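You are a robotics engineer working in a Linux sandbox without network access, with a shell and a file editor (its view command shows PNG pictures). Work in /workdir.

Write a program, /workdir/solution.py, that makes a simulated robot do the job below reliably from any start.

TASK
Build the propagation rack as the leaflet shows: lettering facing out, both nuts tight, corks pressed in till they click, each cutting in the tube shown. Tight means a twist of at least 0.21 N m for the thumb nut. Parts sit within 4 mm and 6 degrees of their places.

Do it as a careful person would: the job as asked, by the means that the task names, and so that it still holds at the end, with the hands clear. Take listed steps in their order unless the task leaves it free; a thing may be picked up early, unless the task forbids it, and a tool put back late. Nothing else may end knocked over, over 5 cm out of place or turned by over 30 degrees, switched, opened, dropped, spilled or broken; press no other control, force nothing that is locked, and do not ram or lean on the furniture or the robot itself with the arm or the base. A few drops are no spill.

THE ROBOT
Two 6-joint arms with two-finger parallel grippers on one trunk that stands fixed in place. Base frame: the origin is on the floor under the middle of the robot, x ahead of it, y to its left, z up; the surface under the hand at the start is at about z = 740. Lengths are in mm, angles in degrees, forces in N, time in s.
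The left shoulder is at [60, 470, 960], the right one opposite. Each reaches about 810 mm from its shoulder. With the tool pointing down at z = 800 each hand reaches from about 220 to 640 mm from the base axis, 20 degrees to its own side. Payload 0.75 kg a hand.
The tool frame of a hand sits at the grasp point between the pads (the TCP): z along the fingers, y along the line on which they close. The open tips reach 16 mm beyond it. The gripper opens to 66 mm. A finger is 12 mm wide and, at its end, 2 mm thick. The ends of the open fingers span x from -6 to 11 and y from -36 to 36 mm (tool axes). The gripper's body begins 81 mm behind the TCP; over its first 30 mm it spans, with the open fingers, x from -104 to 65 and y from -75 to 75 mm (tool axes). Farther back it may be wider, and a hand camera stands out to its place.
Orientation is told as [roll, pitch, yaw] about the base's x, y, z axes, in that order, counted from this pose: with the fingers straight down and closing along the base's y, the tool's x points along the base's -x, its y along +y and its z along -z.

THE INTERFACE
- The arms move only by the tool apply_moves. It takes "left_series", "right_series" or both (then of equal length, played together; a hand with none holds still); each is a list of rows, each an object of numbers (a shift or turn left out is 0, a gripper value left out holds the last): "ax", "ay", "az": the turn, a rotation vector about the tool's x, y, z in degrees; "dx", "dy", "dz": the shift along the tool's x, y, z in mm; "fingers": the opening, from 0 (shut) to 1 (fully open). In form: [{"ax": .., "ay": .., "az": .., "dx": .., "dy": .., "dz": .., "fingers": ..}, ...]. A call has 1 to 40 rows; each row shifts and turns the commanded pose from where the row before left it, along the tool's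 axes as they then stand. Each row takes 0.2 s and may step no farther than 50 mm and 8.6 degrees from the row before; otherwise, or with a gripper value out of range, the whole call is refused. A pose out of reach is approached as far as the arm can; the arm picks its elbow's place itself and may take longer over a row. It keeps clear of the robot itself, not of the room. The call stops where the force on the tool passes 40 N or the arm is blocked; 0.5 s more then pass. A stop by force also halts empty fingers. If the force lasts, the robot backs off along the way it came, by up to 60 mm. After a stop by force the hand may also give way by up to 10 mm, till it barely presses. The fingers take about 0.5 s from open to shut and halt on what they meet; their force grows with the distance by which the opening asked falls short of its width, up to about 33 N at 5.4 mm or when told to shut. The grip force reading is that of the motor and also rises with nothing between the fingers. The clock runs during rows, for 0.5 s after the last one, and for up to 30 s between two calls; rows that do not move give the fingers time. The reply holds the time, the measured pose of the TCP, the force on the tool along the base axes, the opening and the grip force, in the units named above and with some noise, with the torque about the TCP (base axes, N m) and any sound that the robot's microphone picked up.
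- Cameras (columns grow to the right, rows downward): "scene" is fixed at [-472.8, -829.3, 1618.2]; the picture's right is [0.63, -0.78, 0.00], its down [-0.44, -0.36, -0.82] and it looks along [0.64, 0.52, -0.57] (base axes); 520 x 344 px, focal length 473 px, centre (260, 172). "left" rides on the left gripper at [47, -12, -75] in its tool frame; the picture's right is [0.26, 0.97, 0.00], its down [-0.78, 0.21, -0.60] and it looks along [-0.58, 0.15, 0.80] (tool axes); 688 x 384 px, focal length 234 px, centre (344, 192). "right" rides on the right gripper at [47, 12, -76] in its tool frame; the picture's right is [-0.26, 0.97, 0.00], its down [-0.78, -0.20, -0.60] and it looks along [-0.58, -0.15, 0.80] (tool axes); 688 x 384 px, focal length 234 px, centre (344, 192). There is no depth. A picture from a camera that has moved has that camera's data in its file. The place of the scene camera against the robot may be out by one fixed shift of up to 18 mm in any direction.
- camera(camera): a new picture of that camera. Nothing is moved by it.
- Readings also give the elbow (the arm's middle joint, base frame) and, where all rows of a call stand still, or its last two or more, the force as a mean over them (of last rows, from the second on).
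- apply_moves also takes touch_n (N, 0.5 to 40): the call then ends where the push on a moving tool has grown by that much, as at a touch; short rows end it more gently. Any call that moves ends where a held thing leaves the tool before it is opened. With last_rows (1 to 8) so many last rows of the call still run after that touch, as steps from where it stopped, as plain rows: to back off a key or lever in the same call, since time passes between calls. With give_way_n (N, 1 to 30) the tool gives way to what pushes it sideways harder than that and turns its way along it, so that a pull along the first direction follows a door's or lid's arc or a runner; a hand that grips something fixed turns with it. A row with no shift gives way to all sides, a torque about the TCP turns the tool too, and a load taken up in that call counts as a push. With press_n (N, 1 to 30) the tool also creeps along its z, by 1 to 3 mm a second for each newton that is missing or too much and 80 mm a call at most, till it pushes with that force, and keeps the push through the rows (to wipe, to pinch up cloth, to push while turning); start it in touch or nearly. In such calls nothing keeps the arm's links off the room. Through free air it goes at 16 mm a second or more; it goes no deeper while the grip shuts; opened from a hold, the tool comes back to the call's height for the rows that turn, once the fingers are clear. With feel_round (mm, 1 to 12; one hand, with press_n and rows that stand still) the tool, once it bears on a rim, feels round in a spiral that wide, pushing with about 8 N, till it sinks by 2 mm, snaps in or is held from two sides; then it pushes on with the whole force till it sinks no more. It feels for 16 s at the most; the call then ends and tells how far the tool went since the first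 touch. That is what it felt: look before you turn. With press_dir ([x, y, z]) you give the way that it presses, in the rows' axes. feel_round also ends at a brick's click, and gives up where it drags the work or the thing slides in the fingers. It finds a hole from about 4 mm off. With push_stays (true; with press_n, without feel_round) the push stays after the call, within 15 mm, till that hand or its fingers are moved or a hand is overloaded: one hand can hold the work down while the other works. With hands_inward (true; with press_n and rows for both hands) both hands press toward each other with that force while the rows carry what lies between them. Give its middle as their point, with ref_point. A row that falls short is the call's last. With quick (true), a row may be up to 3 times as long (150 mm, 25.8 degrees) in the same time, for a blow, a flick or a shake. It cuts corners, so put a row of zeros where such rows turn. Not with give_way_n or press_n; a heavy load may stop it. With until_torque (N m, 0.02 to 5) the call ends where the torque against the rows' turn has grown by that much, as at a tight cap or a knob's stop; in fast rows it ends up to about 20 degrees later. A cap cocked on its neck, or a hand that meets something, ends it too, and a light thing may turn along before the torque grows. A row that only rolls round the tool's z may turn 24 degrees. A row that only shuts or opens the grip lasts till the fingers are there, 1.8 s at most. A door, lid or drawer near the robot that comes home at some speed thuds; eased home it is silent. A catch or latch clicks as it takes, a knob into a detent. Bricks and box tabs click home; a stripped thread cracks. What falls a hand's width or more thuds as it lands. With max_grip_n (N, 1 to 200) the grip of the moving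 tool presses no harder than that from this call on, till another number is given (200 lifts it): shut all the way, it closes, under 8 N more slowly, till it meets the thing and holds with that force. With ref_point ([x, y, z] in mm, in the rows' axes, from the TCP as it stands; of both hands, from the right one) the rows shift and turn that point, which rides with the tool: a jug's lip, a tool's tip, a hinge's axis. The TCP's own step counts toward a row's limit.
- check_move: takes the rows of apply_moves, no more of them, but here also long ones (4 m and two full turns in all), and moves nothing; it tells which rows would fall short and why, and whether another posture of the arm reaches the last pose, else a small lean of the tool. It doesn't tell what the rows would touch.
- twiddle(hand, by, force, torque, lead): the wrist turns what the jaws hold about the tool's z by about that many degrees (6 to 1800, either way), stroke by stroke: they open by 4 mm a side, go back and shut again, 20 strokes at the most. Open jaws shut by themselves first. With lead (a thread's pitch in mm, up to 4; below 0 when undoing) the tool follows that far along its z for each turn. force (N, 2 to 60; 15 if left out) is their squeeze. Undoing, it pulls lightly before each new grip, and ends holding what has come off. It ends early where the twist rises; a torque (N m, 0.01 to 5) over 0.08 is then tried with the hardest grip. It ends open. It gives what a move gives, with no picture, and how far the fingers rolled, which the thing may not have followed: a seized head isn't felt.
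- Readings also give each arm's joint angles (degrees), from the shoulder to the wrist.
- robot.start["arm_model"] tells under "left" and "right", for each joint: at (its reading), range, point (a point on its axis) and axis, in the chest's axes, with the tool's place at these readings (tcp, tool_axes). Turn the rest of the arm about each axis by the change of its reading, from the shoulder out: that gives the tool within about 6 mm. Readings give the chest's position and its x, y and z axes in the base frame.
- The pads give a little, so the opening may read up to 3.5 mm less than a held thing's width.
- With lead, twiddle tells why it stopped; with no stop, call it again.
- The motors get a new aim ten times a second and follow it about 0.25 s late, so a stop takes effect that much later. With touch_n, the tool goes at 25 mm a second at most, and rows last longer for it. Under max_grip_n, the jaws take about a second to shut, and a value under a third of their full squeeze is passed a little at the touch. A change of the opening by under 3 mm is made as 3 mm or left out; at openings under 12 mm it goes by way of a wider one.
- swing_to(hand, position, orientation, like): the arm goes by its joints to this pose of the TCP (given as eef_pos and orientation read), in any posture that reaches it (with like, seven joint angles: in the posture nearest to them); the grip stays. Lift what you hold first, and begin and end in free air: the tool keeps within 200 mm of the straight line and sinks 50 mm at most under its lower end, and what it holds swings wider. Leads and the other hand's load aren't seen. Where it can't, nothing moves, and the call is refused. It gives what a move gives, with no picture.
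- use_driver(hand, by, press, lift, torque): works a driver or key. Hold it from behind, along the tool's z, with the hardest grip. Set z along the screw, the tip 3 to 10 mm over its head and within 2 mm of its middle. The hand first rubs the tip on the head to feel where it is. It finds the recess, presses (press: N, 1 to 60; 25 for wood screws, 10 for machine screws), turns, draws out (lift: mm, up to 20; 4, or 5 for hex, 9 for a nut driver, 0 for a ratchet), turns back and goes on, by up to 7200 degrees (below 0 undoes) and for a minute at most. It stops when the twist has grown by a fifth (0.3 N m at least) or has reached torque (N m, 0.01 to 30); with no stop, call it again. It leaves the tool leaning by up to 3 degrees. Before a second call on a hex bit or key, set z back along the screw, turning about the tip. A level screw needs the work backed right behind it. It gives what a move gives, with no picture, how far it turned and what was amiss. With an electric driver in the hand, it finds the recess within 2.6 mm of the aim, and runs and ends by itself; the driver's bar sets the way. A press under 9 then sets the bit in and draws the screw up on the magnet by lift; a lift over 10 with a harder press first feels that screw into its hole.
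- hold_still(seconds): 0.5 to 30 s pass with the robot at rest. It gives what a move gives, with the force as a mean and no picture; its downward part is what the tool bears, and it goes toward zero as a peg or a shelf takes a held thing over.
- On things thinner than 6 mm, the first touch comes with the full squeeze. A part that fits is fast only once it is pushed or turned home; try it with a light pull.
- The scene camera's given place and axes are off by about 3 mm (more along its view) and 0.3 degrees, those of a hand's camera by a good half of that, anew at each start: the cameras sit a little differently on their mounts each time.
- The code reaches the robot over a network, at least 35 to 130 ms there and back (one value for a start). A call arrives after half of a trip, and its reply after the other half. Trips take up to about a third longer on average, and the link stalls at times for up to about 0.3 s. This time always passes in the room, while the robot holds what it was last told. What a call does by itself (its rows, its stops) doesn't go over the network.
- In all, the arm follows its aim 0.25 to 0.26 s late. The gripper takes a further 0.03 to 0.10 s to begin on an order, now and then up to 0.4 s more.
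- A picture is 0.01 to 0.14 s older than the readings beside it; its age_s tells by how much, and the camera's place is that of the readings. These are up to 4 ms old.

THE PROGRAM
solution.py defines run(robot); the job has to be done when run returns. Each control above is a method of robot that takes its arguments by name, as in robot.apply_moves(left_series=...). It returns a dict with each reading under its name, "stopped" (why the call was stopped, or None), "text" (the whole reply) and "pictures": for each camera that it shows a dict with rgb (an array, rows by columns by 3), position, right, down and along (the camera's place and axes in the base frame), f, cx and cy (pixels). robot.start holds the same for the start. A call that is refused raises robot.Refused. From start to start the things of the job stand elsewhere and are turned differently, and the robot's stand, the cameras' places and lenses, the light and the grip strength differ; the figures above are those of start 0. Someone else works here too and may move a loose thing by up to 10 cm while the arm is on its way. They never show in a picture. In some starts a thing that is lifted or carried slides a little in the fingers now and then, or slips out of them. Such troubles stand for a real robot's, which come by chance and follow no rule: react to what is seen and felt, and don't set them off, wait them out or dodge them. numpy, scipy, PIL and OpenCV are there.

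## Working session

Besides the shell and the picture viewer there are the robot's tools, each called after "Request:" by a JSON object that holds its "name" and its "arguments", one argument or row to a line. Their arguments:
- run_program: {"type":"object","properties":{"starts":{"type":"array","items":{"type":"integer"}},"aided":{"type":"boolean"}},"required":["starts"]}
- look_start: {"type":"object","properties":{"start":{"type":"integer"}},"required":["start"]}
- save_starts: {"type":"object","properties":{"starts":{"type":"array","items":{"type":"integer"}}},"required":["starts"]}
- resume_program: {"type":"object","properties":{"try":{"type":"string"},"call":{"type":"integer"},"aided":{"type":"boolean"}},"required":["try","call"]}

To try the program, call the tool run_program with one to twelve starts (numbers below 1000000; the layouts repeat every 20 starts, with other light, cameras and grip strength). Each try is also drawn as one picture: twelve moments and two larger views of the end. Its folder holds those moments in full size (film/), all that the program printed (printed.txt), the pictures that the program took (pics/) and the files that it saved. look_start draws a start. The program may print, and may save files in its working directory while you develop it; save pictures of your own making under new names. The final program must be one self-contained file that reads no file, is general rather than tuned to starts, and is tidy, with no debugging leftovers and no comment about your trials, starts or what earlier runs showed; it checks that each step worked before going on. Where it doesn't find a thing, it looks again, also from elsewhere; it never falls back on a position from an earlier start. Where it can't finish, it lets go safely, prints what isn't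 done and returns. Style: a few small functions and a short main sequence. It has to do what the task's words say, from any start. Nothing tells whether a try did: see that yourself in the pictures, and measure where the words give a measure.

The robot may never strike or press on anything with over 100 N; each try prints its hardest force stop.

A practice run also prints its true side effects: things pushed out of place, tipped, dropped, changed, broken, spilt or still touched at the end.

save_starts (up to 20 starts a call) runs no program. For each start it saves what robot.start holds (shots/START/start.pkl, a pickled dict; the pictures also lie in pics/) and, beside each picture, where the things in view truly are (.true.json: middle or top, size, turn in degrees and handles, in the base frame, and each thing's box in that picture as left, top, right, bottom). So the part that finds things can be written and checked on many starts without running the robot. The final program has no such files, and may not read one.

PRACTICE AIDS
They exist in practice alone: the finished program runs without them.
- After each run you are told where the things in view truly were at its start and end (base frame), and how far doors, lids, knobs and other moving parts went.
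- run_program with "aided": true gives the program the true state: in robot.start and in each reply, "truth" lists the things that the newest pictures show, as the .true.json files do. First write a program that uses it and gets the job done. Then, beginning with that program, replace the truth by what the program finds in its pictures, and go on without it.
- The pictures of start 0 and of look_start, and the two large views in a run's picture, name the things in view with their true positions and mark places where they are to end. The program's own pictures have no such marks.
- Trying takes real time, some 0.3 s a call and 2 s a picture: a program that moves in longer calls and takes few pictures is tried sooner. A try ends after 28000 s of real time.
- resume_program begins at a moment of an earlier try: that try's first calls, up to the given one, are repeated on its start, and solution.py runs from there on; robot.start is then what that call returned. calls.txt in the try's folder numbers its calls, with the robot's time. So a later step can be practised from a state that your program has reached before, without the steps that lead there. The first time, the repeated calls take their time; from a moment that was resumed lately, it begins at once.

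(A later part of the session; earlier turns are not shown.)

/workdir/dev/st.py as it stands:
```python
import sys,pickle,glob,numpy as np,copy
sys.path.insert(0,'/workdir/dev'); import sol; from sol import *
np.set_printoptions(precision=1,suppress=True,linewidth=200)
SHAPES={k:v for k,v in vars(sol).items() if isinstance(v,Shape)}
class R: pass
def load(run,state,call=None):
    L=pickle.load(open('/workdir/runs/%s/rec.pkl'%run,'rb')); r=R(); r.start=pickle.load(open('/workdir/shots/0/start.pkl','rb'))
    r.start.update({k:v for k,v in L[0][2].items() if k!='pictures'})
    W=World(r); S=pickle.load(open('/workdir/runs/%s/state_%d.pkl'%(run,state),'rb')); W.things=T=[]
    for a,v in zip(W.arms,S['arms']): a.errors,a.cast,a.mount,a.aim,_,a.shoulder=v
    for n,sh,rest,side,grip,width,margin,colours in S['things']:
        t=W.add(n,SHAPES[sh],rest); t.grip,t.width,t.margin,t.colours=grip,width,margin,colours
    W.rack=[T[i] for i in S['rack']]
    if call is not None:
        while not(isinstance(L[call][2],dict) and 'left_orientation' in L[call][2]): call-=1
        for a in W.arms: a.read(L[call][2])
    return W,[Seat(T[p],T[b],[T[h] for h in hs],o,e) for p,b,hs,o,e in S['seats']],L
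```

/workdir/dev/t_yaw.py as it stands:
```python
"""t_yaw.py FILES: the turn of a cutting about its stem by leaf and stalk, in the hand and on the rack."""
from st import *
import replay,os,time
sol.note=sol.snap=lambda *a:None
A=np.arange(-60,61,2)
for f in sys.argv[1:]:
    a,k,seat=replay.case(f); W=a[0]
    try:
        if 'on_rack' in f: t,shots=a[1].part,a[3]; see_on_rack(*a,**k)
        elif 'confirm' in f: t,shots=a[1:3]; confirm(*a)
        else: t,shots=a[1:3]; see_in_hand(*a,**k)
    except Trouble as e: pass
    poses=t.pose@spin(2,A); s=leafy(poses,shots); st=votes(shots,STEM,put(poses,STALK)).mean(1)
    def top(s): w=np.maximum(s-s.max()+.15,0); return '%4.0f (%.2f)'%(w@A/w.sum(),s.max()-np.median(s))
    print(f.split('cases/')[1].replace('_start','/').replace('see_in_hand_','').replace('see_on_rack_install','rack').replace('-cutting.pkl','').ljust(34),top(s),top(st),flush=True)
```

```bash
cd /workdir; sed -n 690,1015p solution.py
```

```text
        shot.locate()
    across = np.cross(a, b)
    depth = (np.cross(eyes[:, 1] - eyes[:, 0], b) * across).sum(1) / (across ** 2).sum(1)
    return (eyes[:, 0] + a * depth[:, None])[(abs(misses(values)) < 0.15) & (norm(across, axis=1) > 0.15)]


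# ---------------------------------------------------------------- fitting a model to pictures

class Thing:
    """A thing of the job.  While an arm holds it, `grip` is its pose in that arm's tool frame."""

    def __init__(self, name, shape, pose=None):
        self.name, self.shape, self.rest = name, shape, pose
        self.arm = self.grip = self.width = self.margin = self.colours = self.last = None

    @property
    def pose(self):
        return self.arm.tool() @ self.grip if self.arm else self.rest

    @pose.setter
    def pose(self, pose):
        self.rest, self.grip = pose, inv(self.arm.tool()) @ pose if self.arm else None

    def pose_in(self, shot):
        return self.arm.tool(shot.hands[self.arm][0]) @ self.grip if self.arm else self.rest

    def points(self):
        return put(self.pose, self.shape.skin[::3])


def edge_clues(shape, pose, pivot, shot, blockers, reach):
    """For each edge point in view: how far it moves across the edge, in pixels, for a step about
    the pivot, and the offsets and strengths of the three best edges that the picture has there."""
    points, steps, out, tones = shape.outline(put(inv(pose), shot.eye))
    points, steps, out = put(pose, points), steps @ pose[:3, :3].T, out @ pose[:3, :3].T
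    seen = shot.inside(shot.pixels(points))
    if seen.any():
        seen[seen] = ~hidden(shot.blockers, shot.eye, points[seen], 1.0)
    if seen.any():
        own = [] if shape is TUBE else placed(shape.solids, pose)
        seen[seen] = ~hidden(blockers + own, shot.eye, points[seen], -0.4)
    if not seen.any():
        return None
    points, steps, out, tones = points[seen], steps[seen], out[seen], tones[seen]
    pixels = shot.pixels(points)
    along = (shot.pixels(points + steps / 10) - pixels) * 10
    weight, along = np.minimum(norm(along, axis=1) / 4, 1.5), unit(along)
    across = along[:, ::-1] * [1, -1]
    across *= np.where(((shot.pixels(points + out / 10) - pixels) * across).sum(1) < 0, -1, 1)[:, None]
    line = (pixels[:, None] + np.arange(-reach - 3, reach + 4)[:, None] * across[:, None]).astype(np.float32)
    colours = sum(cv2.remap(shot.rgb, line + np.float32(side * along[:, None]), None, cv2.INTER_LINEAR,
                            borderMode=cv2.BORDER_REPLICATE).astype(np.float32) for side in (-1.2, 0, 1.2)) / 3
    change = colours[:, 3:-1] - colours[:, 1:-3]
    grey = change.mean(2)
    contrast = np.sqrt(grey ** 2 + 2 * ((change - grey[..., None]) ** 2).sum(2))
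    before, here, after = contrast[:, :-2], contrast[:, 1:-1], contrast[:, 2:]
    offsets = np.arange(-reach, reach + 1) + (after - before) / np.maximum(4 * here - 2 * before - 2 * after, 1e-3)
    power = here / (colours[:, 3:-3].mean(2) + 30)
    strength = np.where((here > before) & (here >= after), power ** 2 / (power ** 2 + 0.07 ** 2), 0)
    for tone in set(tones):
        level = shot.level(tone, colours[tones == tone])
        inner, outer, rim = level[:, 1:-5], level[:, 5:-1], out[tones == tone].any(1)[:, None]
        stands_out = 1 - 0.45 * outer * (tone not in (GREY, PINE, GLASS))
        least = {BRASS: 0.45, CORK: 0.3}.get(tone, 0.2)     # brass may glare white
        strength[tones == tone] *= least + (1 - least) * np.where(rim, inner * stands_out, np.maximum(inner, outer))
    best = np.argsort(-strength, 1)[:, :3]
    depth = (points - shot.eye) @ shot.pose[:3, 2]
    gain = np.c_[across * shot.f, -((pixels - shot.centre) * across).sum(1)] / depth[:, None]
    gain = gain @ shot.pose[:3, :3].T @ pivot[:3, :3]
    slopes = np.c_[gain, np.radians(np.cross(put(inv(pivot), points), gain))]
    return slopes, np.take_along_axis(offsets, best, 1), np.take_along_axis(strength, best, 1), weight, pixels, across


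def best_step(slopes, offsets, strength, weight, spread):
    """Tries many steps of about this spread and narrows down on the one that meets most edges."""
    random = np.random.default_rng(0)
    few = random.permutation(len(weight))[:250]
    slopes, offsets, strength, weight = (a[few].astype(np.float32) for a in (slopes, offsets, strength, weight))
    middle, scatter = np.zeros(6), np.diag(spread ** 2)
    for count in (900, 400, 300, 200):
        steps = np.vstack([middle, random.multivariate_normal(middle, scatter, count)])
        moved = steps.astype(np.float32) @ slopes.T
        blur = np.clip(moved.std(0).mean() / 3, 0.8, 2.5)
        score = (strength / (1 + ((moved[..., None] - offsets) / blur) ** 2)).max(2) @ weight / weight.sum()
        score -= 0.006 * ((steps / spread) ** 2).sum(1)
        elite = steps[np.argsort(-score)[:count // 25]]
        middle, scatter = elite[0], np.cov(elite.T) * 0.7 + scatter * 0.03
    return middle


class Fit:
    """The pose of a shape that suits the pictures best, starting from a pose that is good to `spread`
    (three shifts and three turns about the pivot).  `match` is the share of its edges found there;
    `normal` and `pull` are its equations."""

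    def __init__(self, shape, pose, shots, spread, around=(), pivot=None):
        spread, step = np.array(spread, float) + 1e-3, np.zeros(6)
        pivot = pose if pivot is None else pivot
        self.pose, self.step, self.match, self.seen = pose, step, 0.0, 0.0
        self.normal, self.pull = np.zeros((6, 6)), np.zeros(6)
        scenes = [(shot, in_sight(around, shot, shape)) for shot in shots]
        wide = spread[:3].max() + np.radians(spread[3:].max()) * norm(put(inv(pivot) @ pose, shape.skin), axis=1).max()
        for stage in range(3):
            moved = pivot @ nudge(step)
            reach = 0 if stage else 2.5 * wide
            clues = [edge_clues(shape, moved @ inv(pivot) @ pose, moved, shot, blockers,
                                int(np.clip(reach * shot.f / norm(moved[:3, 3] - shot.eye), 4, 28)))
                     for shot, blockers in scenes]
            if not any(clues):
                return
            slopes, offsets, strength, weight = (np.concatenate(c) for c in list(zip(*filter(None, clues)))[:4])
            change = np.zeros(6) if stage else best_step(slopes, offsets, strength, weight, spread)
            for blur in (1.5, 1.0, 0.8):
                misses = offsets - (slopes @ change)[:, None]
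                trust = strength / (1 + (misses / blur) ** 2) ** 2
                miss, trust = np.take_along_axis(misses, trust.argmax(1)[:, None], 1)[:, 0], trust.max(1) * weight / 1.5
                normal, pull = slopes.T * trust @ slopes, slopes.T @ (trust * miss) - (step + change) / spread ** 2
                change = change + np.linalg.solve(normal + np.diag(spread ** -2), pull)
            step = step_between(np.eye(4), nudge(step) @ nudge(change))
        self.step, self.pose, self.seen = step, pivot @ nudge(step) @ inv(pivot) @ pose, weight.sum()
        self.match = (strength * (abs(misses) < 1.2)).max(1) @ weight / self.seen
        self.normal, self.pull = normal, normal @ step + step / spread ** 2


def fit_together(world, arm, plays, shots):
    """Fits things to several pictures at once, as this arm sees them.  A play is a list of things that
    move together, a pivot and a spread; each picture by the other arm has some play of its own.
    Gives the evidence for each play's first thing."""
    leaders = list(plays)
    plays = leaders + [([shot], plays[-1][1], [1.2, 1.2, 1.2, .15, .15, .15]) for shot in shots if shot.arm is not arm]
    total = np.zeros(6 * len(plays))
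    for breadth in (1.3, 0.4):
        normal, pull = np.eye(len(total)), -total
        for ((thing, *_), pivot, _), shot in itertools.product(leaders, shots):
            rows = np.hstack([((thing in members) - (shot in members)) * adjoint(inv(pivot) @ centre) * spread
                              for members, centre, spread in plays])
            fit = Fit(thing.shape, thing.pose_in(shot), [shot], breadth * norm(rows, axis=1), world.but(thing), pivot)
            trust = ramp(fit.match, .2, .6)
            normal, pull = normal + trust * rows.T @ fit.normal @ rows, pull + trust * rows.T @ fit.pull
        change = np.linalg.solve(normal, pull)
        total += change
        for (members, centre, spread), step in zip(plays, change.reshape(-1, 6)):
            for member in members:
                member.pose = centre @ nudge(step * spread) @ inv(centre) @ member.pose
    matches = [evidence(world, thing, shots) for (thing, *_), _, _ in leaders]
    return matches


def evidence(world, thing, shots):
    """By how much the share of the thing's edges that these pictures show in their places is enough."""
    found, sought = 0, 1
    for shot in shots:
        blockers = in_sight(world.but(thing), shot, thing.shape)
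        if clues := edge_clues(thing.shape, thing.pose_in(shot), shift(), shot, blockers, 3):
            offsets, strength, weight = clues[1:4]
            found, sought = found + (strength * (abs(offsets) < 1.2)).max(1) @ weight, sought + weight.sum()
    return found / sought - ENOUGH[thing.shape]


def by_band(world, thing, pose, shots):
    """A tube's outline hardly tells how high it is; this moves its pose along it to where its band shows."""
    if thing.shape is not TUBE:
        return pose
    rises = np.arange(-30, 30.1, 0.5)
    line, score = np.c_[np.full(len(rises), 12.4), 0 * rises, BAND + rises], 0 * rises[7:-7]
    for shot in shots:
        points = put(pose @ spin(2, heading(put(inv(pose), shot.eye)) + np.arange(-48, 49, 8)), line)
        pixels, blockers = shot.pixels(points), shot.blockers + in_sight(world.but(thing), shot, TUBE)
        seen = shot.inside(pixels) & ~hidden(blockers, shot.eye, np.vstack(points), 0.5).reshape(len(points), -1)
        colours = cv2.remap(shot.rgb, np.float32(pixels), None, cv2.INTER_LINEAR) + shot.white / 20
        warmth = ndimage.uniform_filter1d(np.log(colours[..., 0] / colours[..., 2]), 3)
        stripe = np.clip((warmth[:, 7:-7] - np.maximum(warmth[:, :-14], warmth[:, 14:])) / 0.06, -0.33, 1)
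        score += (stripe * (seen[:, 7:-7] & seen[:, :-14] & seen[:, 14:])).mean(0)
    rise = rises[7:-7][score.argmax()]
    lead_over_rest = score.max() - score[abs(rises[7:-7] - rise) > 3].max()
    return pose @ shift(z=rise) if abs(rise) > 2 and lead_over_rest > 0.6 else pose


def in_sight(things, shot, sought):
    """All that can hide this shape in this picture, but for the hands.  Only a tube shows through a tube."""
    solids = [np.array([[0, 0, 1, -TABLE + 2.0]])]
    for thing in things:
        if thing.shape is not TUBE or sought is not TUBE:
            solids += placed(thing.shape.solids, thing.pose_in(shot))
    return solids


# ---------------------------------------------------------------- moving clear of things

BERTH = 22     # the arms keep this much farther from each other than from things


class World:
    """The arms and all that is known of the things on the table."""

    def __init__(self, robot):
        self.robot = robot
        self.arms = left, right = Arm(robot, "left"), Arm(robot, "right")
        left.other, right.other = right, left
        self.things = [Thing("platform", PLATFORM, shift(9))]
        self.rack = []     # the base and all that is on it

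    def add(self, name, shape, pose=None):
        self.things.append(Thing(name, shape, pose))
        return self.things[-1]

    def of(self, shape):
        return [thing for thing in self.things if thing.shape is shape]

    def clicks(self):
        return sum(arm.clicks for arm in self.arms)

    def but(self, *left_out):
        """The things whose places are known, but for these."""
        return [thing for thing in self.things if thing not in left_out and thing.pose is not None]


def gaps(spheres, things):
    """The least gap from each set of spheres to the table and to those of the things that no hand holds."""
    centres, radii = spheres[..., :3].reshape(-1, 3), spheres[..., 3].ravel()
    gap = np.minimum(centres[:, 2] - TABLE - radii, 30)
    for thing in things:
        if not thing.arm:
            skin, local = thing.shape.skin, put(inv(thing.pose), centres)
            to_box = np.maximum(skin.min(0) - local, local - skin.max(0)).max(1)
            near = to_box - radii < gap
            apart = np.maximum(distances(thing.shape.solids, local[near]).min(1), to_box[near])
            gap[near] = np.minimum(gap[near], apart - radii[near])
    return gap.reshape(spheres.shape[:-1]).min(-1)


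def room_for(arm, q, things):
    """How much room the arm and its load have in these postures: to the things, and to the other arm's berth."""
    body = arm.body(q)
    return np.stack([gaps(body, things), ball_gaps(body, arm.other.body(arm.other.q)) - BERTH], -1)


def strain(q):
    """Grows where an arm is stretched out or near a joint's end; infinite where it cannot go."""
    near = np.minimum(q - JOINT_LOW, JOINT_HIGH - q) / [10, 8, 14, 15, 14, 15]
    return np.nan_to_num(np.exp(-near).sum(-1) + np.abs(q[..., 3]) / 300, nan=np.inf)


def route(arm, goal, things):
    """Postures that lead to the goal with room to spare; none if there is no way."""
    ends, carries_tube = np.array([arm.q, goal]), bool(arm.held) and arm.held.shape is TUBE
    tools, end_room = arm.tool(ends), room_for(arm, ends, things)

    def clear(a, b):
        path = np.linspace(a, b, int(abs(b - a) @ [.7, .7, .5, .25, .25, .15]) + 3)
        poses = arm.tool(path)
        if carries_tube and tilt(poses @ arm.held.grip).max() > 25:
            return False
        away = cdist(poses[:, :3, 3], tools[:, :3, 3])[..., None]
        return (room_for(arm, path, things) > np.minimum((end_room - 1 + growth * away).min(1), margin)).all()

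    def legs(a, b):
        """The postures that lead from a to b, if they are clear; a tube is set upright again and again."""
        stops = list(np.linspace(a, b, 2 + carries_tube * int(abs(b - a).max() / 55 + 0.55)))
        for i in range(1, len(stops) - 1):
            top = arm.tool(stops[i]) @ arm.held.grip @ shift(z=100)
            stops[i] = arm.solve(frame(top[:3, 3], Z, top[:3, 0]) @ shift(z=-100) @ inv(arm.held.grip))
        return stops if np.isfinite(stops).all() and all(map(clear, stops, stops[1:])) else []

    def near(end):
        ways = RANDOM.normal([-20, 0, 100], [50, 50, 70], (30, 3)) * RANDOM.uniform(0.3, 1.3, (30, 1))
        vias = arm.solve(np.array([shift(*way) @ tools[end] @ shift(z=-RANDOM.uniform(0, 60)) for way in ways]))
        return [ends[end]] + [via for via in vias[np.isfinite(vias[:, 0])][:14] if clear(ends[end], via)]

    if (end_room[1] <= [0, 3 - BERTH if arm.other.held else 0]).any():     # hands come close only to pass a thing on
        return []
    for margin, growth in ((24, .2), (14, .08), (6, 0), (6, 0)):
        if way := legs(*ends):
            return way[1:]
        paths = [np.array([ends[0], a, b, goal]) for a, b in itertools.product(near(0), near(1))]
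        for path in sorted(paths, key=lambda path: norm(np.diff(path, axis=0), axis=1).sum())[:90]:
            if way := legs(path[1], path[2]):
                return [q for before, q in zip([ends[0], *way], [*way, goal]) if (q != before).any()]
    return []


def go(world, arm, tool, may_ask=True):
    """Moves an arm round all things; it may ask the other arm to make room."""
    goal = arm.reach(tool)
    if abs(goal - arm.q).max() > 1.5:
        way = route(arm, goal, world.but())
        if not way and not arm.other.held and may_ask:
            park(world, arm.other, False)
            way = route(arm, goal, world.but())
        if not way:
            raise Trouble("the %s arm finds no clear way" % arm.side)
        arm.travel(*way, pace=0.6 if arm.held else 0.9)


def park(world, arm, may_ask=True):
    go(world, arm, pointing((280, np.sign(arm.shoulder[1, 3]) * 430, 1070)), may_ask)


def view(world, arm, points, eyes=(), avoid=None, distance=185, flattest=100):
    """Takes a picture of these points, if it can, from another direction than from these eyes."""
    if arm.width < OPENING - 2:
        arm.open_to(OPENING)
    middle, count = points.mean(0), 4000
    tools = (shift(*middle) @ spin(2, RANDOM.uniform(0, 360, count)) @ spin(1, 180 - RANDOM.uniform(0, flattest, count))
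             @ spin(2, RANDOM.uniform(0, 360, count)))
    far = RANDOM.choice([.9, 1, 1.1, 1.2, 1.35, 1.5, 1.8, 2.3], count) * distance
    tools[:, :3, 3] -= np.einsum("nij,nj->ni", tools[:, :3, :3], arm.mount[:3, 3] + np.outer(far, [-.33, 0, .94]))
    q, places = arm.solve(tools), (tools @ arm.mount)[:, :3, 3]
    cost = strain(q) + norm(np.nan_to_num(q - arm.q), axis=1) / 300 + far / distance
    for eye in eyes:
        cost += 2.5 * np.maximum(unit(places - middle) @ unit(eye - middle) - 0.3, 0) ** 2
    blockers = placed(hand_solids(arm.other.width), arm.other.tool()) + [
        solid for thing in world.but() if not thing.arm and thing.shape is not TUBE
        and distances(thing.shape.solids, put(inv(thing.pose), points)).min() > 1
        for solid in placed(thing.shape.solids, thing.pose)]
    best = np.argsort(cost)[:min(250, np.isfinite(cost).sum())]
    if len(best):
        room = room_for(arm, q[best], world.but() + [Thing("far side", FAR_SIDE, shift())])
        best = best[(room > [24, 15]).all(1) & (avoid is None or ball_gaps(arm.body(q[best]), avoid) > BERTH + 6)]
    for i in sorted(best[:40], key=lambda i: cost[i] + 4 * hidden(blockers, places[i], points).mean())[:4]:
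        way = route(arm, q[i], world.but())
        if way:
            arm.travel(*way, pace=0.9)
            return [Shot(arm)]
    return []
```

```bash
cd /workdir/dev; time python3 t_yaw.py $(ls /workdir/cases/053_start{1000,1002,1005,1007}/*cutting.pkl | grep -v closer) 2>&1 | cut -c1-110
```

```text
053/1000/1329_confirm_take_green      4 (0.98)   -2 (0.46)
053/1000/1351_line_up_green           7 (0.63)  -10 (0.48)
053/1000/1363_has_entered_green      14 (0.51)   14 (0.36)
053/1000/1386_rack_green             -2 (1.46)   -2 (0.79)
053/1000/1395_confirm_take_pink       0 (1.49)    0 (0.75)
053/1000/1416_line_up_pink            7 (0.87)    8 (0.38)
053/1000/1430_has_entered_pink       11 (0.74)   12 (0.31)
053/1000/1451_rack_pink              -1 (1.42)   -1 (0.88)
053/1000/1460_confirm_take_white     -0 (0.69)   -0 (0.69)
053/1000/1481_line_up_white          -1 (0.37)   -2 (0.34)
053/1000/1495_has_entered_white      37 (0.57)   42 (0.55)
053/1000/1516_rack_white             -1 (0.76)   -1 (0.78)
053/1000/1525_confirm_take_purple    -1 (0.99)   -1 (0.61)
053/1000/1546_line_up_purple         -4 (1.15)   -5 (0.55)
053/1000/1560_has_entered_purple     12 (0.77)   13 (0.41)
053/1000/1582_rack_purple             1 (1.38)    0 (0.91)
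053/1002/1471_confirm_take_green      0 (1.34)    0 (0.80)
053/1002/1495_line_up_green           7 (0.65)    6 (0.34)
053/1002/1514_has_entered_green       6 (0.61)   -8 (0.24)
053/1002/1532_rack_green             -0 (1.12)    5 (0.72)
053/1002/1541_confirm_take_pink      -1 (0.48)   -1 (0.53)
053/1002/1562_line_up_pink          -12 (0.80)  -20 (0.28)
053/1002/1576_has_entered_pink       -2 (0.62)  -26 (0.24)
053/1002/1596_rack_pink              -1 (1.01)   -1 (0.73)
053/1002/1605_confirm_take_white     -1 (0.91)   -1 (0.91)
053/1002/1626_line_up_white           9 (0.77)    8 (0.72)
053/1002/1639_has_entered_white       3 (0.40)    1 (0.26)
053/1002/1659_rack_white              4 (0.72)    3 (0.82)
053/1002/1668_confirm_take_purple    -3 (1.48)   -6 (0.81)
053/1002/1690_line_up_purple        -10 (0.52)   -9 (0.28)
053/1002/1708_has_entered_purple     -4 (0.51)   -2 (0.39)
053/1002/1729_rack_purple            -3 (1.32)   -2 (0.65)
053/1005/1390_confirm_take_green     -1 (1.50)   -1 (0.87)
053/1005/1413_line_up_green           4 (0.69)    2 (0.14)
053/1005/1426_has_entered_green       7 (0.59)    1 (0.09)
053/1005/1445_rack_green             -6 (1.28)   -5 (0.86)
053/1005/1454_confirm_take_pink      -1 (1.17)   -1 (0.69)
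053/1005/1475_line_up_pink            3 (0.70)  -13 (0.47)
053/1005/1490_has_entered_pink       14 (0.65)    4 (0.13)
053/1005/1510_rack_pink               1 (1.51)    1 (0.91)
053/1005/1519_confirm_take_white     -1 (0.78)   -1 (0.78)
053/1005/1541_line_up_white         -14 (0.55)  -14 (0.55)
053/1005/1556_has_entered_white      27 (0.29)   27 (0.29)
053/1005/1577_rack_white             -0 (0.87)   -0 (0.90)
053/1005/1586_confirm_take_purple    -1 (1.15)   -0 (0.75)
053/1005/1607_line_up_purple         -6 (0.80)   -5 (0.51)
053/1005/1620_has_entered_purple     -4 (0.49)   13 (0.34)
053/1005/1640_rack_purple            -2 (1.33)   -2 (0.76)
053/1007/1254_confirm_take_green      1 (1.37)   -0 (0.86)
053/1007/1276_line_up_green           3 (1.16)    4 (0.54)
053/1007/1288_has_entered_green       3 (0.90)    2 (0.68)
053/1007/1309_rack_green              1 (1.35)    1 (0.71)
053/1007/1318_confirm_take_pink      -0 (1.31)    0 (0.77)
053/1007/1339_line_up_pink            3 (1.20)   -2 (0.69)
053/1007/1352_has_entered_pink        2 (1.08)    2 (0.55)
053/1007/1375_rack_pink               0 (1.49)    0 (0.77)
053/1007/1386_confirm_take_white      0 (0.59)    0 (0.61)
053/1007/1407_line_up_white          -2 (0.51)   -3 (0.50)
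053/1007/1421_has_entered_white       0 (0.51)    0 (0.51)
053/1007/1443_rack_white             -0 (0.86)   -0 (0.91)
053/1007/1452_confirm_take_purple     0 (0.97)    0 (0.59)
053/1007/1473_line_up_purple         -1 (0.99)   -8 (0.61)
053/1007/1487_has_entered_purple      0 (1.12)    0 (0.51)
053/1007/1508_rack_purple            -1 (1.46)   -1 (0.72)
real	0m24.790s
user	0m28.573s
sys	0m2.015s
```

```bash
cd /workdir; ls runs/053_start1000/snap | tail -20; grep -a -A22 "^STEP.*cutting" runs/053_start1000/out.txt | cut -c1-200 | head -70; ls runs/054_start1111/pics | tail -12; cat runs/054_start1111/pics/$(ls runs/054_start1111/pics | grep json | tail -1)
```

```text
045_seated_cork.png
046_take_cork.png
047_up_cork.png
048_seated_cork.png
049_take_green_cutting.png
050_up_green_cutting.png
051_in_green_cutting.png
052_seated_green_cutting.png
053_take_pink_cutting.png
054_up_pink_cutting.png
055_in_pink_cutting.png
056_seated_pink_cutting.png
057_take_white_cutting.png
058_up_white_cutting.png
059_in_white_cutting.png
060_seated_white_cutting.png
061_take_purple_cutting.png
062_up_purple_cutting.png
063_in_purple_cutting.png
064_seated_purple_cutting.png
STEP green cutting state 15 call 1319 t 2456
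  plan green cutting 1.96 inf
  together 
     green cutting [-0.18  1.08 -1.07  0.03 -0.14 -0.68] [0.42]
take green cutting right lean 27.0 width 6.4 roll 0
    settled 51.24 [ 1.25  0.04 -0.    0.12  0.12 -0.05]
    stop 32 [ 0.28 -1.34  1.51] 0.33
    stop 22 [0.13 0.32 0.65] 0.02
    stop 16 [0.58 0.32 0.17] -0.03
    stop 12 [ 0.54 -1.    1.1 ] 0.09
    stop 9 [0.93 0.16 0.59] -0.06
    stop 6 [-0.18 -0.52  0.56] 0.05
    stop 4 [-0.03 -0.01  0.4 ] -0.02
    stop 2 [0.04 0.62 0.27] -0.1
    stop 0 [ 0.21  0.33 -0.78] 0.19
  shut [-0.19  0.88  1.14 -0.31 -0.03 -0.61] 5.2
  together 
     base [ 0.99  0.15 -0.8  -0.03 -0.12 -0.19]
     rail [-0.38  0.2   0.31  0.01  0.03 -0.02]
     cork [ 0.04 -0.21 -0.39 -0.07 -0.11 -0.  ]
     green cutting [-0.55  0.07 -0.09 -0.01  1.75  0.01]
     shot [-0.87 -0.21 -0.33 -0.03 -0.06  0.01]
     shot [-0.56 -0.03 -0.22 -0.07 -0.02  0.03] [0.1  0.41 0.39 0.34]
--
STEP pink cutting state 16 call 1386 t 2584
  plan pink cutting 1.61 inf
  together 
     pink cutting [ 0.79  0.31 -0.18  0.16  0.39  0.96] [0.48]
take pink cutting right lean 12.17 width 6.4 roll 0
    settled 49.44 [0.27 0.74 0.   0.   0.29 0.05]
    stop 32 [0.41 0.51 0.84] 0.13
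    stop 22 [ 0.04 -0.31  0.42] 0.13
    stop 16 [ 0.08 -0.04  0.4 ] -0.11
    stop 12 [-0.03 -0.23  0.02] -0.17
    stop 9 [ 0.44 -0.3  -0.15] -0.14
    stop 6 [ 0.3  -0.26  0.18] -0.12
    stop 4 [-0.06 -0.41 -0.56] -0.1
    stop 2 [-1.2  -0.18 -1.44] 0.0
    stop 0 [0.28 0.72 0.11] -0.07
  shut [-0.31  0.5   0.37 -0.19 -0.12 -0.07] 5.2
  together 
     base [ 0.54 -0.66 -0.94 -0.05 -0.1   0.13]
     rail [-0.34  0.52  0.47 -0.15  0.09 -0.03]
     cork [-0.12 -0.01 -0.63 -0.15 -0.14  0.  ]
     pink cutting [-0.34 -0.01 -0.52  0.1  -0.72 -0.05]
     shot [ 0.44 -0.64  0.3  -0.04 -0.07  0.  ]
     shot [-0.02 -0.5   0.32 -0.06  0.   -0.01] [0.06 0.39 0.45 0.41]
--
STEP white cutting state 17 call 1451 t 2698
  plan white cutting 1.25 inf
  together 
     white cutting [ 0.24  0.12  0.2  -0.16 -0.24  0.14] [0.49]
take white cutting right lean 11.87 width 6.4 roll 0
    settled 49.91 [ 1.76  0.5   0.   -0.11  0.26  0.16]
    stop 32 [ 0.07 -0.16  0.75] -0.05
    stop 22 [ 0.19 -1.   -0.  ] 0.06
    stop 16 [ 0.66 -0.52  0.66] -0.08
    stop 12 [ 0.31 -0.23  0.07] -0.14
    stop 9 [0.33 1.25 0.4 ] 0.38
    stop 6 [0.14 0.55 0.39] 0.31
    stop 4 [ 0.02 -0.1  -0.9 ] -0.16
    stop 2 [-0.61  0.31  0.59] -0.26
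    stop 0 [ 0.13 -0.05  0.66] -0.23
  shut [-0.53 -0.26 -0.35  0.02  0.04 -0.13] 5.2
  together 
     base [-0.12 -0.1  -0.51 -0.01 -0.05  0.01]
     rail [-0.03  0.04  0.45  0.01 -0.05 -0.01]
     cork [-0.   -0.27 -0.61  0.04  0.18 -0.  ]
     white cutting [ 0.28 -0.05 -0.65  0.01 -0.92 -0.04]
     shot [-0.18 -0.32 -0.28 -0.03 -0.   -0.03]
871_right.json
871_right.png
905_right.json
905_right.png
939_right.json
939_right.png
972_right.json
972_right.png
991_right.json
991_right.png
996_right.json
996_right.png
{"position": [377.2, -271.9, 985.7], "right": [-0.9148, -0.3643, -0.1746], "down": [-0.336, 0.926, -0.1723], "along": [0.2245, -0.099, -0.9694], "f": 233.8, "cx": 344.0, "cy": 192.0, "age_s": 0.127}
```

```bash
cd /workdir; grep -a -A75 "^STEP.*cutting" runs/053_start1000/out.txt | cut -c1-200 | sed -n 22,80p; grep -n "note(" src/80_build.py src/70_handle.py src/20_arm.py
```

```text
     shot [-0.87 -0.21 -0.33 -0.03 -0.06  0.01]
     shot [-0.56 -0.03 -0.22 -0.07 -0.02  0.03] [0.1  0.41 0.39 0.34]
  slid? [ 0.07  0.19 -0.02  0.07 -0.   -0.05] 0.6
    settled 137.85 [-0.52 -1.63  0.32  0.03  0.17 -0.04]
    stop 137.0 [ 1.26 -0.69 -0.45] -0.18
    stop 131.0 [ 1.27 -1.12 -1.48] 0.34
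    stop 126.0 [ 2.08 -0.65  0.89] 0.49
    stop 123.0 [ 1.64 -0.75  2.81] 0.3
    stop 120.5 [-0.8   0.34 -1.11] -0.05
    stop 115.39 [-1.63  0.25 -2.26] -0.44
    stop 109.14 [-0.91 -0.05 -2.82] -0.4
  worked 106.31 0
  together 
     base [-0.14 -0.18 -0.47  0.01 -0.04  0.14]
     rail [-0.06  0.09  0.12  0.01  0.03  0.  ]
     cork [-0.07 -0.04 -0.14  0.   -0.06  0.  ]
     green cutting [-0.06 -0.16  0.54  0.1  -0.61 -0.04]
     shot [-0.55  0.2   0.25 -0.03 -0.02  0.03] [0.2  0.42 0.32 0.4 ]
  slid? [-0.11  0.28  0.05  0.32 -0.17 -0.16] 0.73
  entered [ -0.09   1.23 106.44   0.26   0.04   0.33] 0.4
    stop 94.22 [-0.9   0.11  0.28] -0.1
    stop 82.22 [0.18 0.9  2.19] -0.11
    stop 70.22 [ 0.2  -0.15 -0.7 ] 0.1
    stop 58.22 [-1.45  0.88 -0.09] -0.3
    stop 46.22 [-0.95  1.06  0.43] -0.33
    stop 34.22 [-1.05  0.35 -0.75] -0.1
    stop 26.0 [-0.89  0.12 -0.38] -0.22
    stop 20.0 [ 0.22 -0.79 -1.31] 0.27
    stop 15.0 [ 0.59 -0.06 -0.2 ] 0.3
    stop 12.0 [ 0.1  -0.21 -1.55] 0.09
    stop 9.5 [0.94 0.54 0.95] 0.01
    stop 6.45 [-0.13  0.17  1.33] -0.08
    stop 3.78 [-0.23  0.2   1.4 ] -0.12
    stop 1.19 [0.02 0.97 1.23] -0.15
    stop -1.59 [-0.47 -0.45  0.9 ] -0.07
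    stop -4.69 [1.09 1.36 3.81] -0.19
    stop -5.19 [1.83 1.91 4.31] -0.27
  worked -0.87 2
  together 
     base [ 0.51  0.28  0.14 -0.05  0.02 -0.19]
     rail [ 0.05 -0.55 -0.    0.02 -0.01  0.03]
     cork [ 0.24 -0.18  0.03  0.04 -0.    0.  ]
     green cutting [-0.34  0.67 -0.17 -2.81 -0.12 -1.55]
     shot [ 0.29  0.49 -0.12  0.02  0.08  0.02] [0.29 0.45 0.43 0.3 ]
  on rack green cutting [-0.21 -5.37 -0.1  -2.85 -0.13 -1.44]
STEP pink cutting state 16 call 1386 t 2584
  plan pink cutting 1.61 inf
  together 
     pink cutting [ 0.79  0.31 -0.18  0.16  0.39  0.96] [0.48]
take pink cutting right lean 12.17 width 6.4 roll 0
    settled 49.44 [0.27 0.74 0.   0.   0.29 0.05]
    stop 32 [0.41 0.51 0.84] 0.13
    stop 22 [ 0.04 -0.31  0.42] 0.13
    stop 16 [ 0.08 -0.04  0.4 ] -0.11
    stop 12 [-0.03 -0.23  0.02] -0.17
    stop 9 [ 0.44 -0.3  -0.15] -0.14
    stop 6 [ 0.3  -0.26  0.18] -0.12
    stop 4 [-0.06 -0.41 -0.56] -0.1
    stop 2 [-1.2  -0.18 -1.44] 0.0
src/80_build.py:45:    note("  on rack", part.name, seat.miss())
src/80_build.py:94:    note("  worked", way.left(), stalls)
src/80_build.py:104:    note("  entered", seat.miss(), matches[-1])
src/70_handle.py:55:    note("take", thing.name, arm.side, "lean", tilt(tool @ spin(0, 180)), "width", hold.width, "roll", roll)
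src/70_handle.py:63:    note("  shut", miss, arm.width)
src/70_handle.py:98:        note("  slid?", slid.step, slid.match)
src/70_handle.py:117:    note("  down", step_between(pose, thing.pose))
src/70_handle.py:166:    note("  rake", now, cost)
src/70_handle.py:176:        note("  raked", step_between(tools[-1], arm.tool()), arm.force)
src/20_arm.py:186:        note("    settled", self.left(), step_between(shift(*-self.left() * line) @ goal, arm.tool()))
src/20_arm.py:210:        note("    stop", left, miss, np.degrees(twist))
src/20_arm.py:218:            note("   push", depth, arm.force, self.left())
```

```bash
cd /workdir; python3 -c "
import cv2,numpy as np,glob
rows=[]
for r in ['053_start1000','053_start1002']:
    ims=[cv2.imread(f) for f in sorted(glob.glob('runs/%s/snap/*seated*cutting.png'%r))]
    rows+= [np.hstack(ims[:2]),np.hstack(ims[2:4])]
cv2.imwrite('v/seated.png',np.vstack(rows))"
```

```text
(no output)
```

View /workdir/v/seated.png

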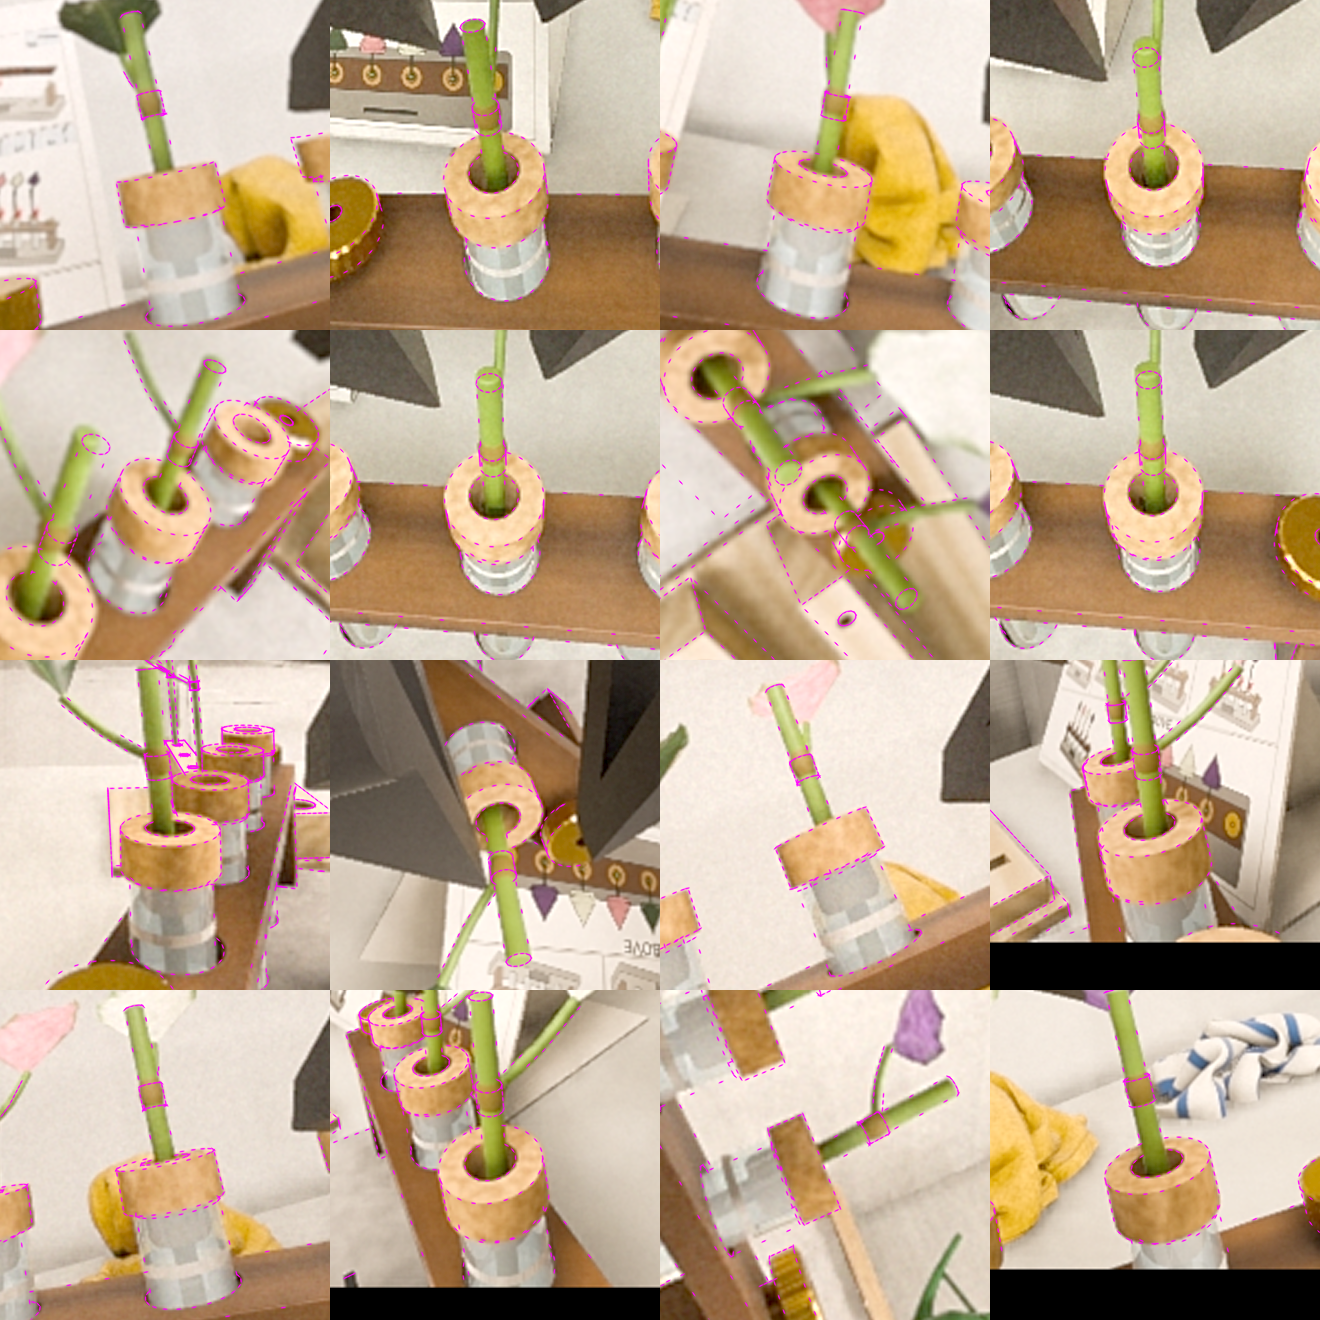

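```bash
cd /workdir; for r in runs/052_* runs/053_*; do grep -a "on rack .*cutting" $r/out.txt | sed "s|^|$(basename $r) |"; done | sed 's/\[/ /;s/\]//' | awk '{printf "%s %s  x %5.1f y %5.1f z %5.1f  rx %5.1f ry %5.1f rz %5.1f\n",$1,$4,$6,$7,$8,$9,$10,$11}' | head -100; for r in runs/0*; do [ -f $r/rec.pkl ] && grep -l truth $r/rec.pkl; done 2>/dev/null | head -30
```

```text
052_start812 green  x   1.2 y  -9.5 z   0.0  rx  -5.3 ry  -0.7 rz   1.9
052_start812 pink  x   0.0 y  -6.4 z   1.1  rx  -3.2 ry  -0.1 rz  -0.2
052_start812 white  x   0.0 y -10.2 z  -0.0  rx  -5.3 ry  -0.1 rz  -0.1
052_start812 purple  x  -2.5 y  -8.0 z  -1.8  rx  -4.1 ry   1.3 rz   1.9
052_start813 green  x   0.5 y -11.0 z  -0.1  rx  -5.9 ry  -0.5 rz  -1.1
052_start813 pink  x  -1.4 y  -4.6 z  -0.1  rx  -2.2 ry   0.5 rz   0.9
052_start813 white  x  -0.6 y  -9.9 z  -0.5  rx  -5.7 ry   0.1 rz  -2.8
052_start813 purple  x  -2.1 y -11.7 z  -1.1  rx  -6.2 ry   0.9 rz  -1.4
052_start814 pink  x  -1.6 y  -3.9 z  -1.4  rx  -2.5 ry   0.8 rz  -0.3
052_start814 white  x  -0.4 y -12.2 z  -0.0  rx  -6.6 ry   0.3 rz  -0.8
052_start814 purple  x  -1.9 y  -3.3 z  -1.9  rx  -2.2 ry   0.9 rz  -1.4
052_start814 green  x   1.4 y  -3.5 z  -2.0  rx  -1.6 ry  -0.5 rz   0.7
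052_start815 green  x  -2.1 y -12.0 z   0.1  rx  -6.8 ry   1.3 rz   1.5
052_start815 pink  x   0.4 y -10.3 z  -0.2  rx  -6.0 ry  -0.1 rz   0.1
052_start815 white  x  -1.4 y  -9.7 z   0.5  rx  -5.2 ry   0.7 rz  -0.1
052_start815 purple  x  -1.6 y  -4.7 z  -0.1  rx  -3.2 ry   0.8 rz  -1.0
052_start816 green  x  -0.5 y -10.2 z   0.1  rx  -5.5 ry   0.2 rz  -0.9
052_start816 pink  x   0.2 y  -8.9 z   0.6  rx  -4.4 ry  -0.2 rz   0.0
052_start816 white  x  -1.4 y -10.3 z  -0.1  rx  -5.7 ry   0.7 rz  -0.5
052_start816 purple  x  -0.4 y  -3.8 z  -0.3  rx  -2.4 ry   0.2 rz  -1.1
052_start817 green  x  -1.2 y  -8.4 z   0.3  rx  -4.5 ry   0.3 rz  -1.2
052_start817 pink  x   0.8 y -12.9 z  -2.0  rx  -7.0 ry  -0.6 rz   1.7
052_start817 white  x  -0.2 y  -4.1 z  -0.9  rx  -2.5 ry   0.1 rz  -0.9
052_start817 purple  x  -2.6 y  -4.7 z   0.2  rx  -2.9 ry   1.3 rz   0.2
052_start818 green  x   4.2 y  -1.5 z  -0.4  rx  -1.5 ry  -1.9 rz  -1.1
052_start818 pink  x   1.3 y -11.8 z   0.8  rx  -6.2 ry  -1.0 rz   3.0
052_start818 white  x  -1.9 y  -6.4 z  -1.0  rx  -3.1 ry   0.7 rz   0.2
052_start818 purple  x  -0.9 y  -5.5 z  -1.6  rx  -2.9 ry   0.8 rz  -0.3
052_start819 green  x  -2.0 y  -6.2 z  -0.6  rx  -3.0 ry   0.9 rz   1.1
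052_start819 pink  x  -1.8 y  -7.8 z  -1.2  rx  -4.0 ry   0.4 rz   0.0
052_start819 white  x  -2.0 y  -6.2 z  -1.4  rx  -3.4 ry   0.7 rz  -0.8
052_start819 purple  x  -1.4 y -13.5 z  -0.5  rx  -7.4 ry   0.5 rz  -2.4
052_start901 green  x   0.6 y  -8.4 z  -0.0  rx  -4.5 ry  -0.4 rz  -0.5
052_start901 pink  x  -1.3 y  -8.0 z   1.1  rx  -4.3 ry   0.6 rz   1.0
052_start901 white  x   0.2 y  -4.7 z   0.1  rx  -2.5 ry  -0.0 rz   0.6
052_start901 purple  x   1.7 y  -6.0 z  -0.7  rx  -3.2 ry  -1.1 rz  -0.5
052_start908 green  x  -2.8 y  -8.3 z   0.1  rx  -4.8 ry   1.9 rz   0.1
052_start908 pink  x   0.0 y  -7.9 z  -1.1  rx  -4.5 ry  -0.0 rz   0.1
052_start908 white  x  -3.7 y  -4.8 z  -0.2  rx  -2.8 ry   1.6 rz  -1.7
052_start908 purple  x  -0.5 y -12.8 z   0.3  rx  -7.3 ry   0.6 rz   1.4
052_start910 purple  x  -3.6 y  -9.9 z   0.2  rx  -6.1 ry   1.8 rz  -2.9
052_start910 white  x   0.1 y -11.3 z   0.3  rx  -6.6 ry  -0.1 rz  -2.9
052_start910 pink  x  -0.3 y -11.3 z  -0.1  rx  -6.0 ry   0.1 rz  -0.0
052_start910 green  x   2.1 y -12.7 z   0.8  rx  -6.7 ry  -1.4 rz  -1.0
052_start911 purple  x   0.5 y  -7.8 z  -1.0  rx  -4.7 ry  -0.1 rz  -2.5
052_start911 white  x  -1.4 y  -9.2 z  -0.2  rx  -5.7 ry   0.8 rz  -2.3
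052_start911 pink  x  -3.8 y  -8.8 z  -2.8  rx  -5.2 ry   2.1 rz  -3.3
052_start911 green  x  -2.0 y -13.1 z   0.8  rx  -7.1 ry   1.2 rz  -2.1
053_start1000 green  x  -0.2 y  -5.4 z  -0.1  rx  -2.9 ry  -0.1 rz  -1.4
053_start1000 pink  x  -1.0 y  -7.3 z  -0.7  rx  -3.5 ry   0.4 rz   0.5
053_start1000 white  x  -1.3 y -10.9 z  -1.6  rx  -5.9 ry   0.6 rz  -1.1
053_start1000 purple  x  -0.5 y -13.3 z  -1.8  rx  -7.0 ry   0.6 rz   0.4
053_start1001 green  x  -3.4 y -11.1 z   0.6  rx  -6.1 ry   1.8 rz  -0.3
053_start1001 pink  x  -1.8 y  -7.7 z  -0.4  rx  -4.0 ry   0.8 rz  -1.8
053_start1001 white  x  -1.7 y  -5.0 z  -1.0  rx  -2.6 ry   0.9 rz  -0.5
053_start1001 purple  x  -1.3 y  -9.2 z  -1.6  rx  -4.8 ry   0.7 rz  -1.0
053_start1002 green  x   0.1 y  -9.9 z  -0.7  rx  -5.7 ry  -0.1 rz   0.1
053_start1002 pink  x  -4.8 y  -9.8 z  -0.8  rx  -5.5 ry   2.8 rz  -3.0
053_start1002 white  x   1.3 y  -9.8 z  -0.2  rx  -5.5 ry  -0.6 rz  -1.6
053_start1002 purple  x  -0.2 y -11.9 z   0.4  rx  -6.5 ry  -0.1 rz   1.1
053_start1003 green  x  -0.5 y -10.4 z   0.2  rx  -6.0 ry   0.1 rz  -0.5
053_start1003 pink  x  -2.0 y  -9.0 z  -0.7  rx  -4.6 ry   1.0 rz  -1.5
053_start1003 white  x  -2.0 y  -4.8 z  -1.4  rx  -2.3 ry   1.0 rz   0.8
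053_start1003 purple  x  -1.4 y  -9.4 z  -1.7  rx  -5.3 ry   1.0 rz  -1.2
053_start1004 green  x   0.3 y  -9.3 z  -0.3  rx  -5.5 ry  -0.1 rz  -0.9
053_start1004 pink  x  -0.4 y  -8.9 z  -0.7  rx  -4.8 ry   0.2 rz  -0.3
053_start1004 white  x  -0.3 y -10.6 z  -0.1  rx  -5.8 ry   0.4 rz   0.8
053_start1004 purple  x   0.1 y -10.7 z  -0.7  rx  -5.9 ry  -0.1 rz  -0.7
053_start1005 green  x  -2.8 y  -7.6 z  -1.2  rx  -3.6 ry   1.2 rz   0.1
053_start1005 pink  x   0.0 y -11.4 z   1.0  rx  -5.8 ry   0.1 rz   0.6
053_start1005 white  x  -0.1 y -15.7 z  -1.0  rx  -8.2 ry   0.1 rz  -0.8
053_start1005 purple  x  -1.1 y  -9.6 z  -1.9  rx  -5.6 ry   0.4 rz  -1.8
053_start1006 green  x   0.8 y  -5.1 z  -0.2  rx  -2.9 ry  -0.5 rz   0.8
053_start1006 pink  x  -0.3 y  -2.9 z  -0.4  rx  -1.5 ry   0.2 rz  -1.1
053_start1006 white  x  -0.6 y  -9.7 z  -0.5  rx  -5.9 ry   0.1 rz  -3.0
053_start1006 purple  x  -0.5 y  -4.5 z   0.1  rx  -2.6 ry   0.2 rz  -0.1
053_start1007 green  x  -0.2 y -10.6 z   0.2  rx  -5.8 ry   0.1 rz   2.6
053_start1007 pink  x  -0.8 y  -6.7 z  -1.3  rx  -3.5 ry   0.3 rz  -0.4
053_start1007 white  x  -2.3 y  -8.5 z  -1.8  rx  -4.7 ry   1.2 rz  -0.1
053_start1007 purple  x  -1.0 y  -4.8 z   0.3  rx  -2.5 ry   0.3 rz  -1.2
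053_start1008 green  x  -0.4 y  -9.7 z  -0.7  rx  -5.6 ry   0.4 rz  -0.2
053_start1008 pink  x  -3.1 y   0.1 z  -0.2  rx   0.4 ry   1.7 rz  -1.3
053_start1008 white  x   2.7 y  -8.9 z  -0.8  rx  -4.7 ry  -1.4 rz   1.2
053_start1008 purple  x  -1.9 y -13.0 z  -2.0  rx  -6.7 ry   0.4 rz  -1.7
053_start1009 green  x   2.1 y  -8.7 z   0.5  rx  -4.5 ry  -1.0 rz  -0.2
053_start1009 pink  x   1.5 y  -3.1 z  -0.5  rx  -2.0 ry  -0.8 rz   0.8
053_start1009 white  x  -0.5 y -11.5 z  -0.6  rx  -6.4 ry   0.1 rz  -1.7
053_start1009 purple  x  -0.6 y -13.7 z  -1.3  rx  -7.0 ry   0.4 rz  -0.5
053_start1011 purple  x  -1.6 y  -9.2 z  -0.8  rx  -5.5 ry   0.8 rz  -1.3
053_start1011 white  x  -0.4 y  -8.9 z  -0.1  rx  -5.5 ry   0.3 rz   0.2
053_start1011 pink  x   0.0 y -11.2 z   1.3  rx  -6.4 ry  -0.0 rz  -0.2
053_start1011 green  x  -0.9 y -15.3 z   1.0  rx  -8.1 ry   0.4 rz  -0.1
053_start1017 green  x  -1.0 y  -5.5 z  -0.1  rx  -3.0 ry   0.5 rz  -0.5
053_start1017 pink  x  -0.7 y -12.3 z  -0.6  rx  -7.0 ry   0.3 rz  -0.6
053_start1017 white  x   0.1 y  -4.3 z  -0.6  rx  -2.5 ry   0.3 rz  -2.6
053_start1017 purple  x  -2.9 y -11.0 z  -0.2  rx  -6.4 ry   1.7 rz  -3.1
runs/008_start0/rec.pkl
runs/008_start1/rec.pkl
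runs/008_start2/rec.pkl
runs/008_start3/rec.pkl
runs/008_start4/rec.pkl
runs/008_start5/rec.pkl
runs/008_start6/rec.pkl
runs/008_start7/rec.pkl
runs/008_start8/rec.pkl
runs/008_start9/rec.pkl
runs/009_start10/rec.pkl
runs/009_start11/rec.pkl
runs/009_start12/rec.pkl
runs/009_start13/rec.pkl
runs/009_start14/rec.pkl
runs/009_start15/rec.pkl
runs/009_start16/rec.pkl
runs/009_start17/rec.pkl
runs/009_start18/rec.pkl
runs/009_start19/rec.pkl
runs/012_start0/rec.pkl
runs/012_start7/rec.pkl
runs/014_start0/rec.pkl
runs/014_start7/rec.pkl
runs/015_start0/rec.pkl
runs/015_start7/rec.pkl
runs/016_start0/rec.pkl
runs/016_start7/rec.pkl
runs/017_start0/rec.pkl
runs/017_start7/rec.pkl
```

```bash
cd /workdir; python3 - <<'E'
import cv2,numpy as np,glob,os
fs=sorted(glob.glob('runs/054_start1111/pics/*.png'),key=lambda f:int(os.path.basename(f).split('_')[0]))
fs=fs[-36:]
ims=[]
for f in fs:
    im=cv2.resize(cv2.imread(f)[::-1,::-1],(430,240),interpolation=cv2.INTER_AREA).copy(); cv2.putText(im,os.path.basename(f)[:-4],(4,16),0,.55,(0,0,255),2); ims.append(im)
cv2.imwrite('v/a.png',np.vstack([np.hstack(ims[i:i+4]) for i in range(12,36,4)]))
print([os.path.basename(f) for f in fs])
E
```

```text
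['1567_left.png', '1586_left.png', '1588_right.png', '1593_right.png', '1598_right.png', '1615_right.png', '1618_left.png', '1621_left.png', '1639_right.png', '1641_left.png', '1660_left.png', '1662_right.png', '1667_right.png', '1671_right.png', '1687_right.png', '1690_left.png', '1693_left.png', '1706_right.png', '1708_left.png', '1728_left.png', '1730_right.png', '1735_right.png', '1739_right.png', '1755_left.png', '1757_right.png', '1761_left.png', '1781_right.png', '1783_left.png', '1787_right.png', '1805_right.png', '1809_left.png', '1813_left.png', '1828_right.png', '1830_left.png', '1850_left.png', '1852_right.png']
```

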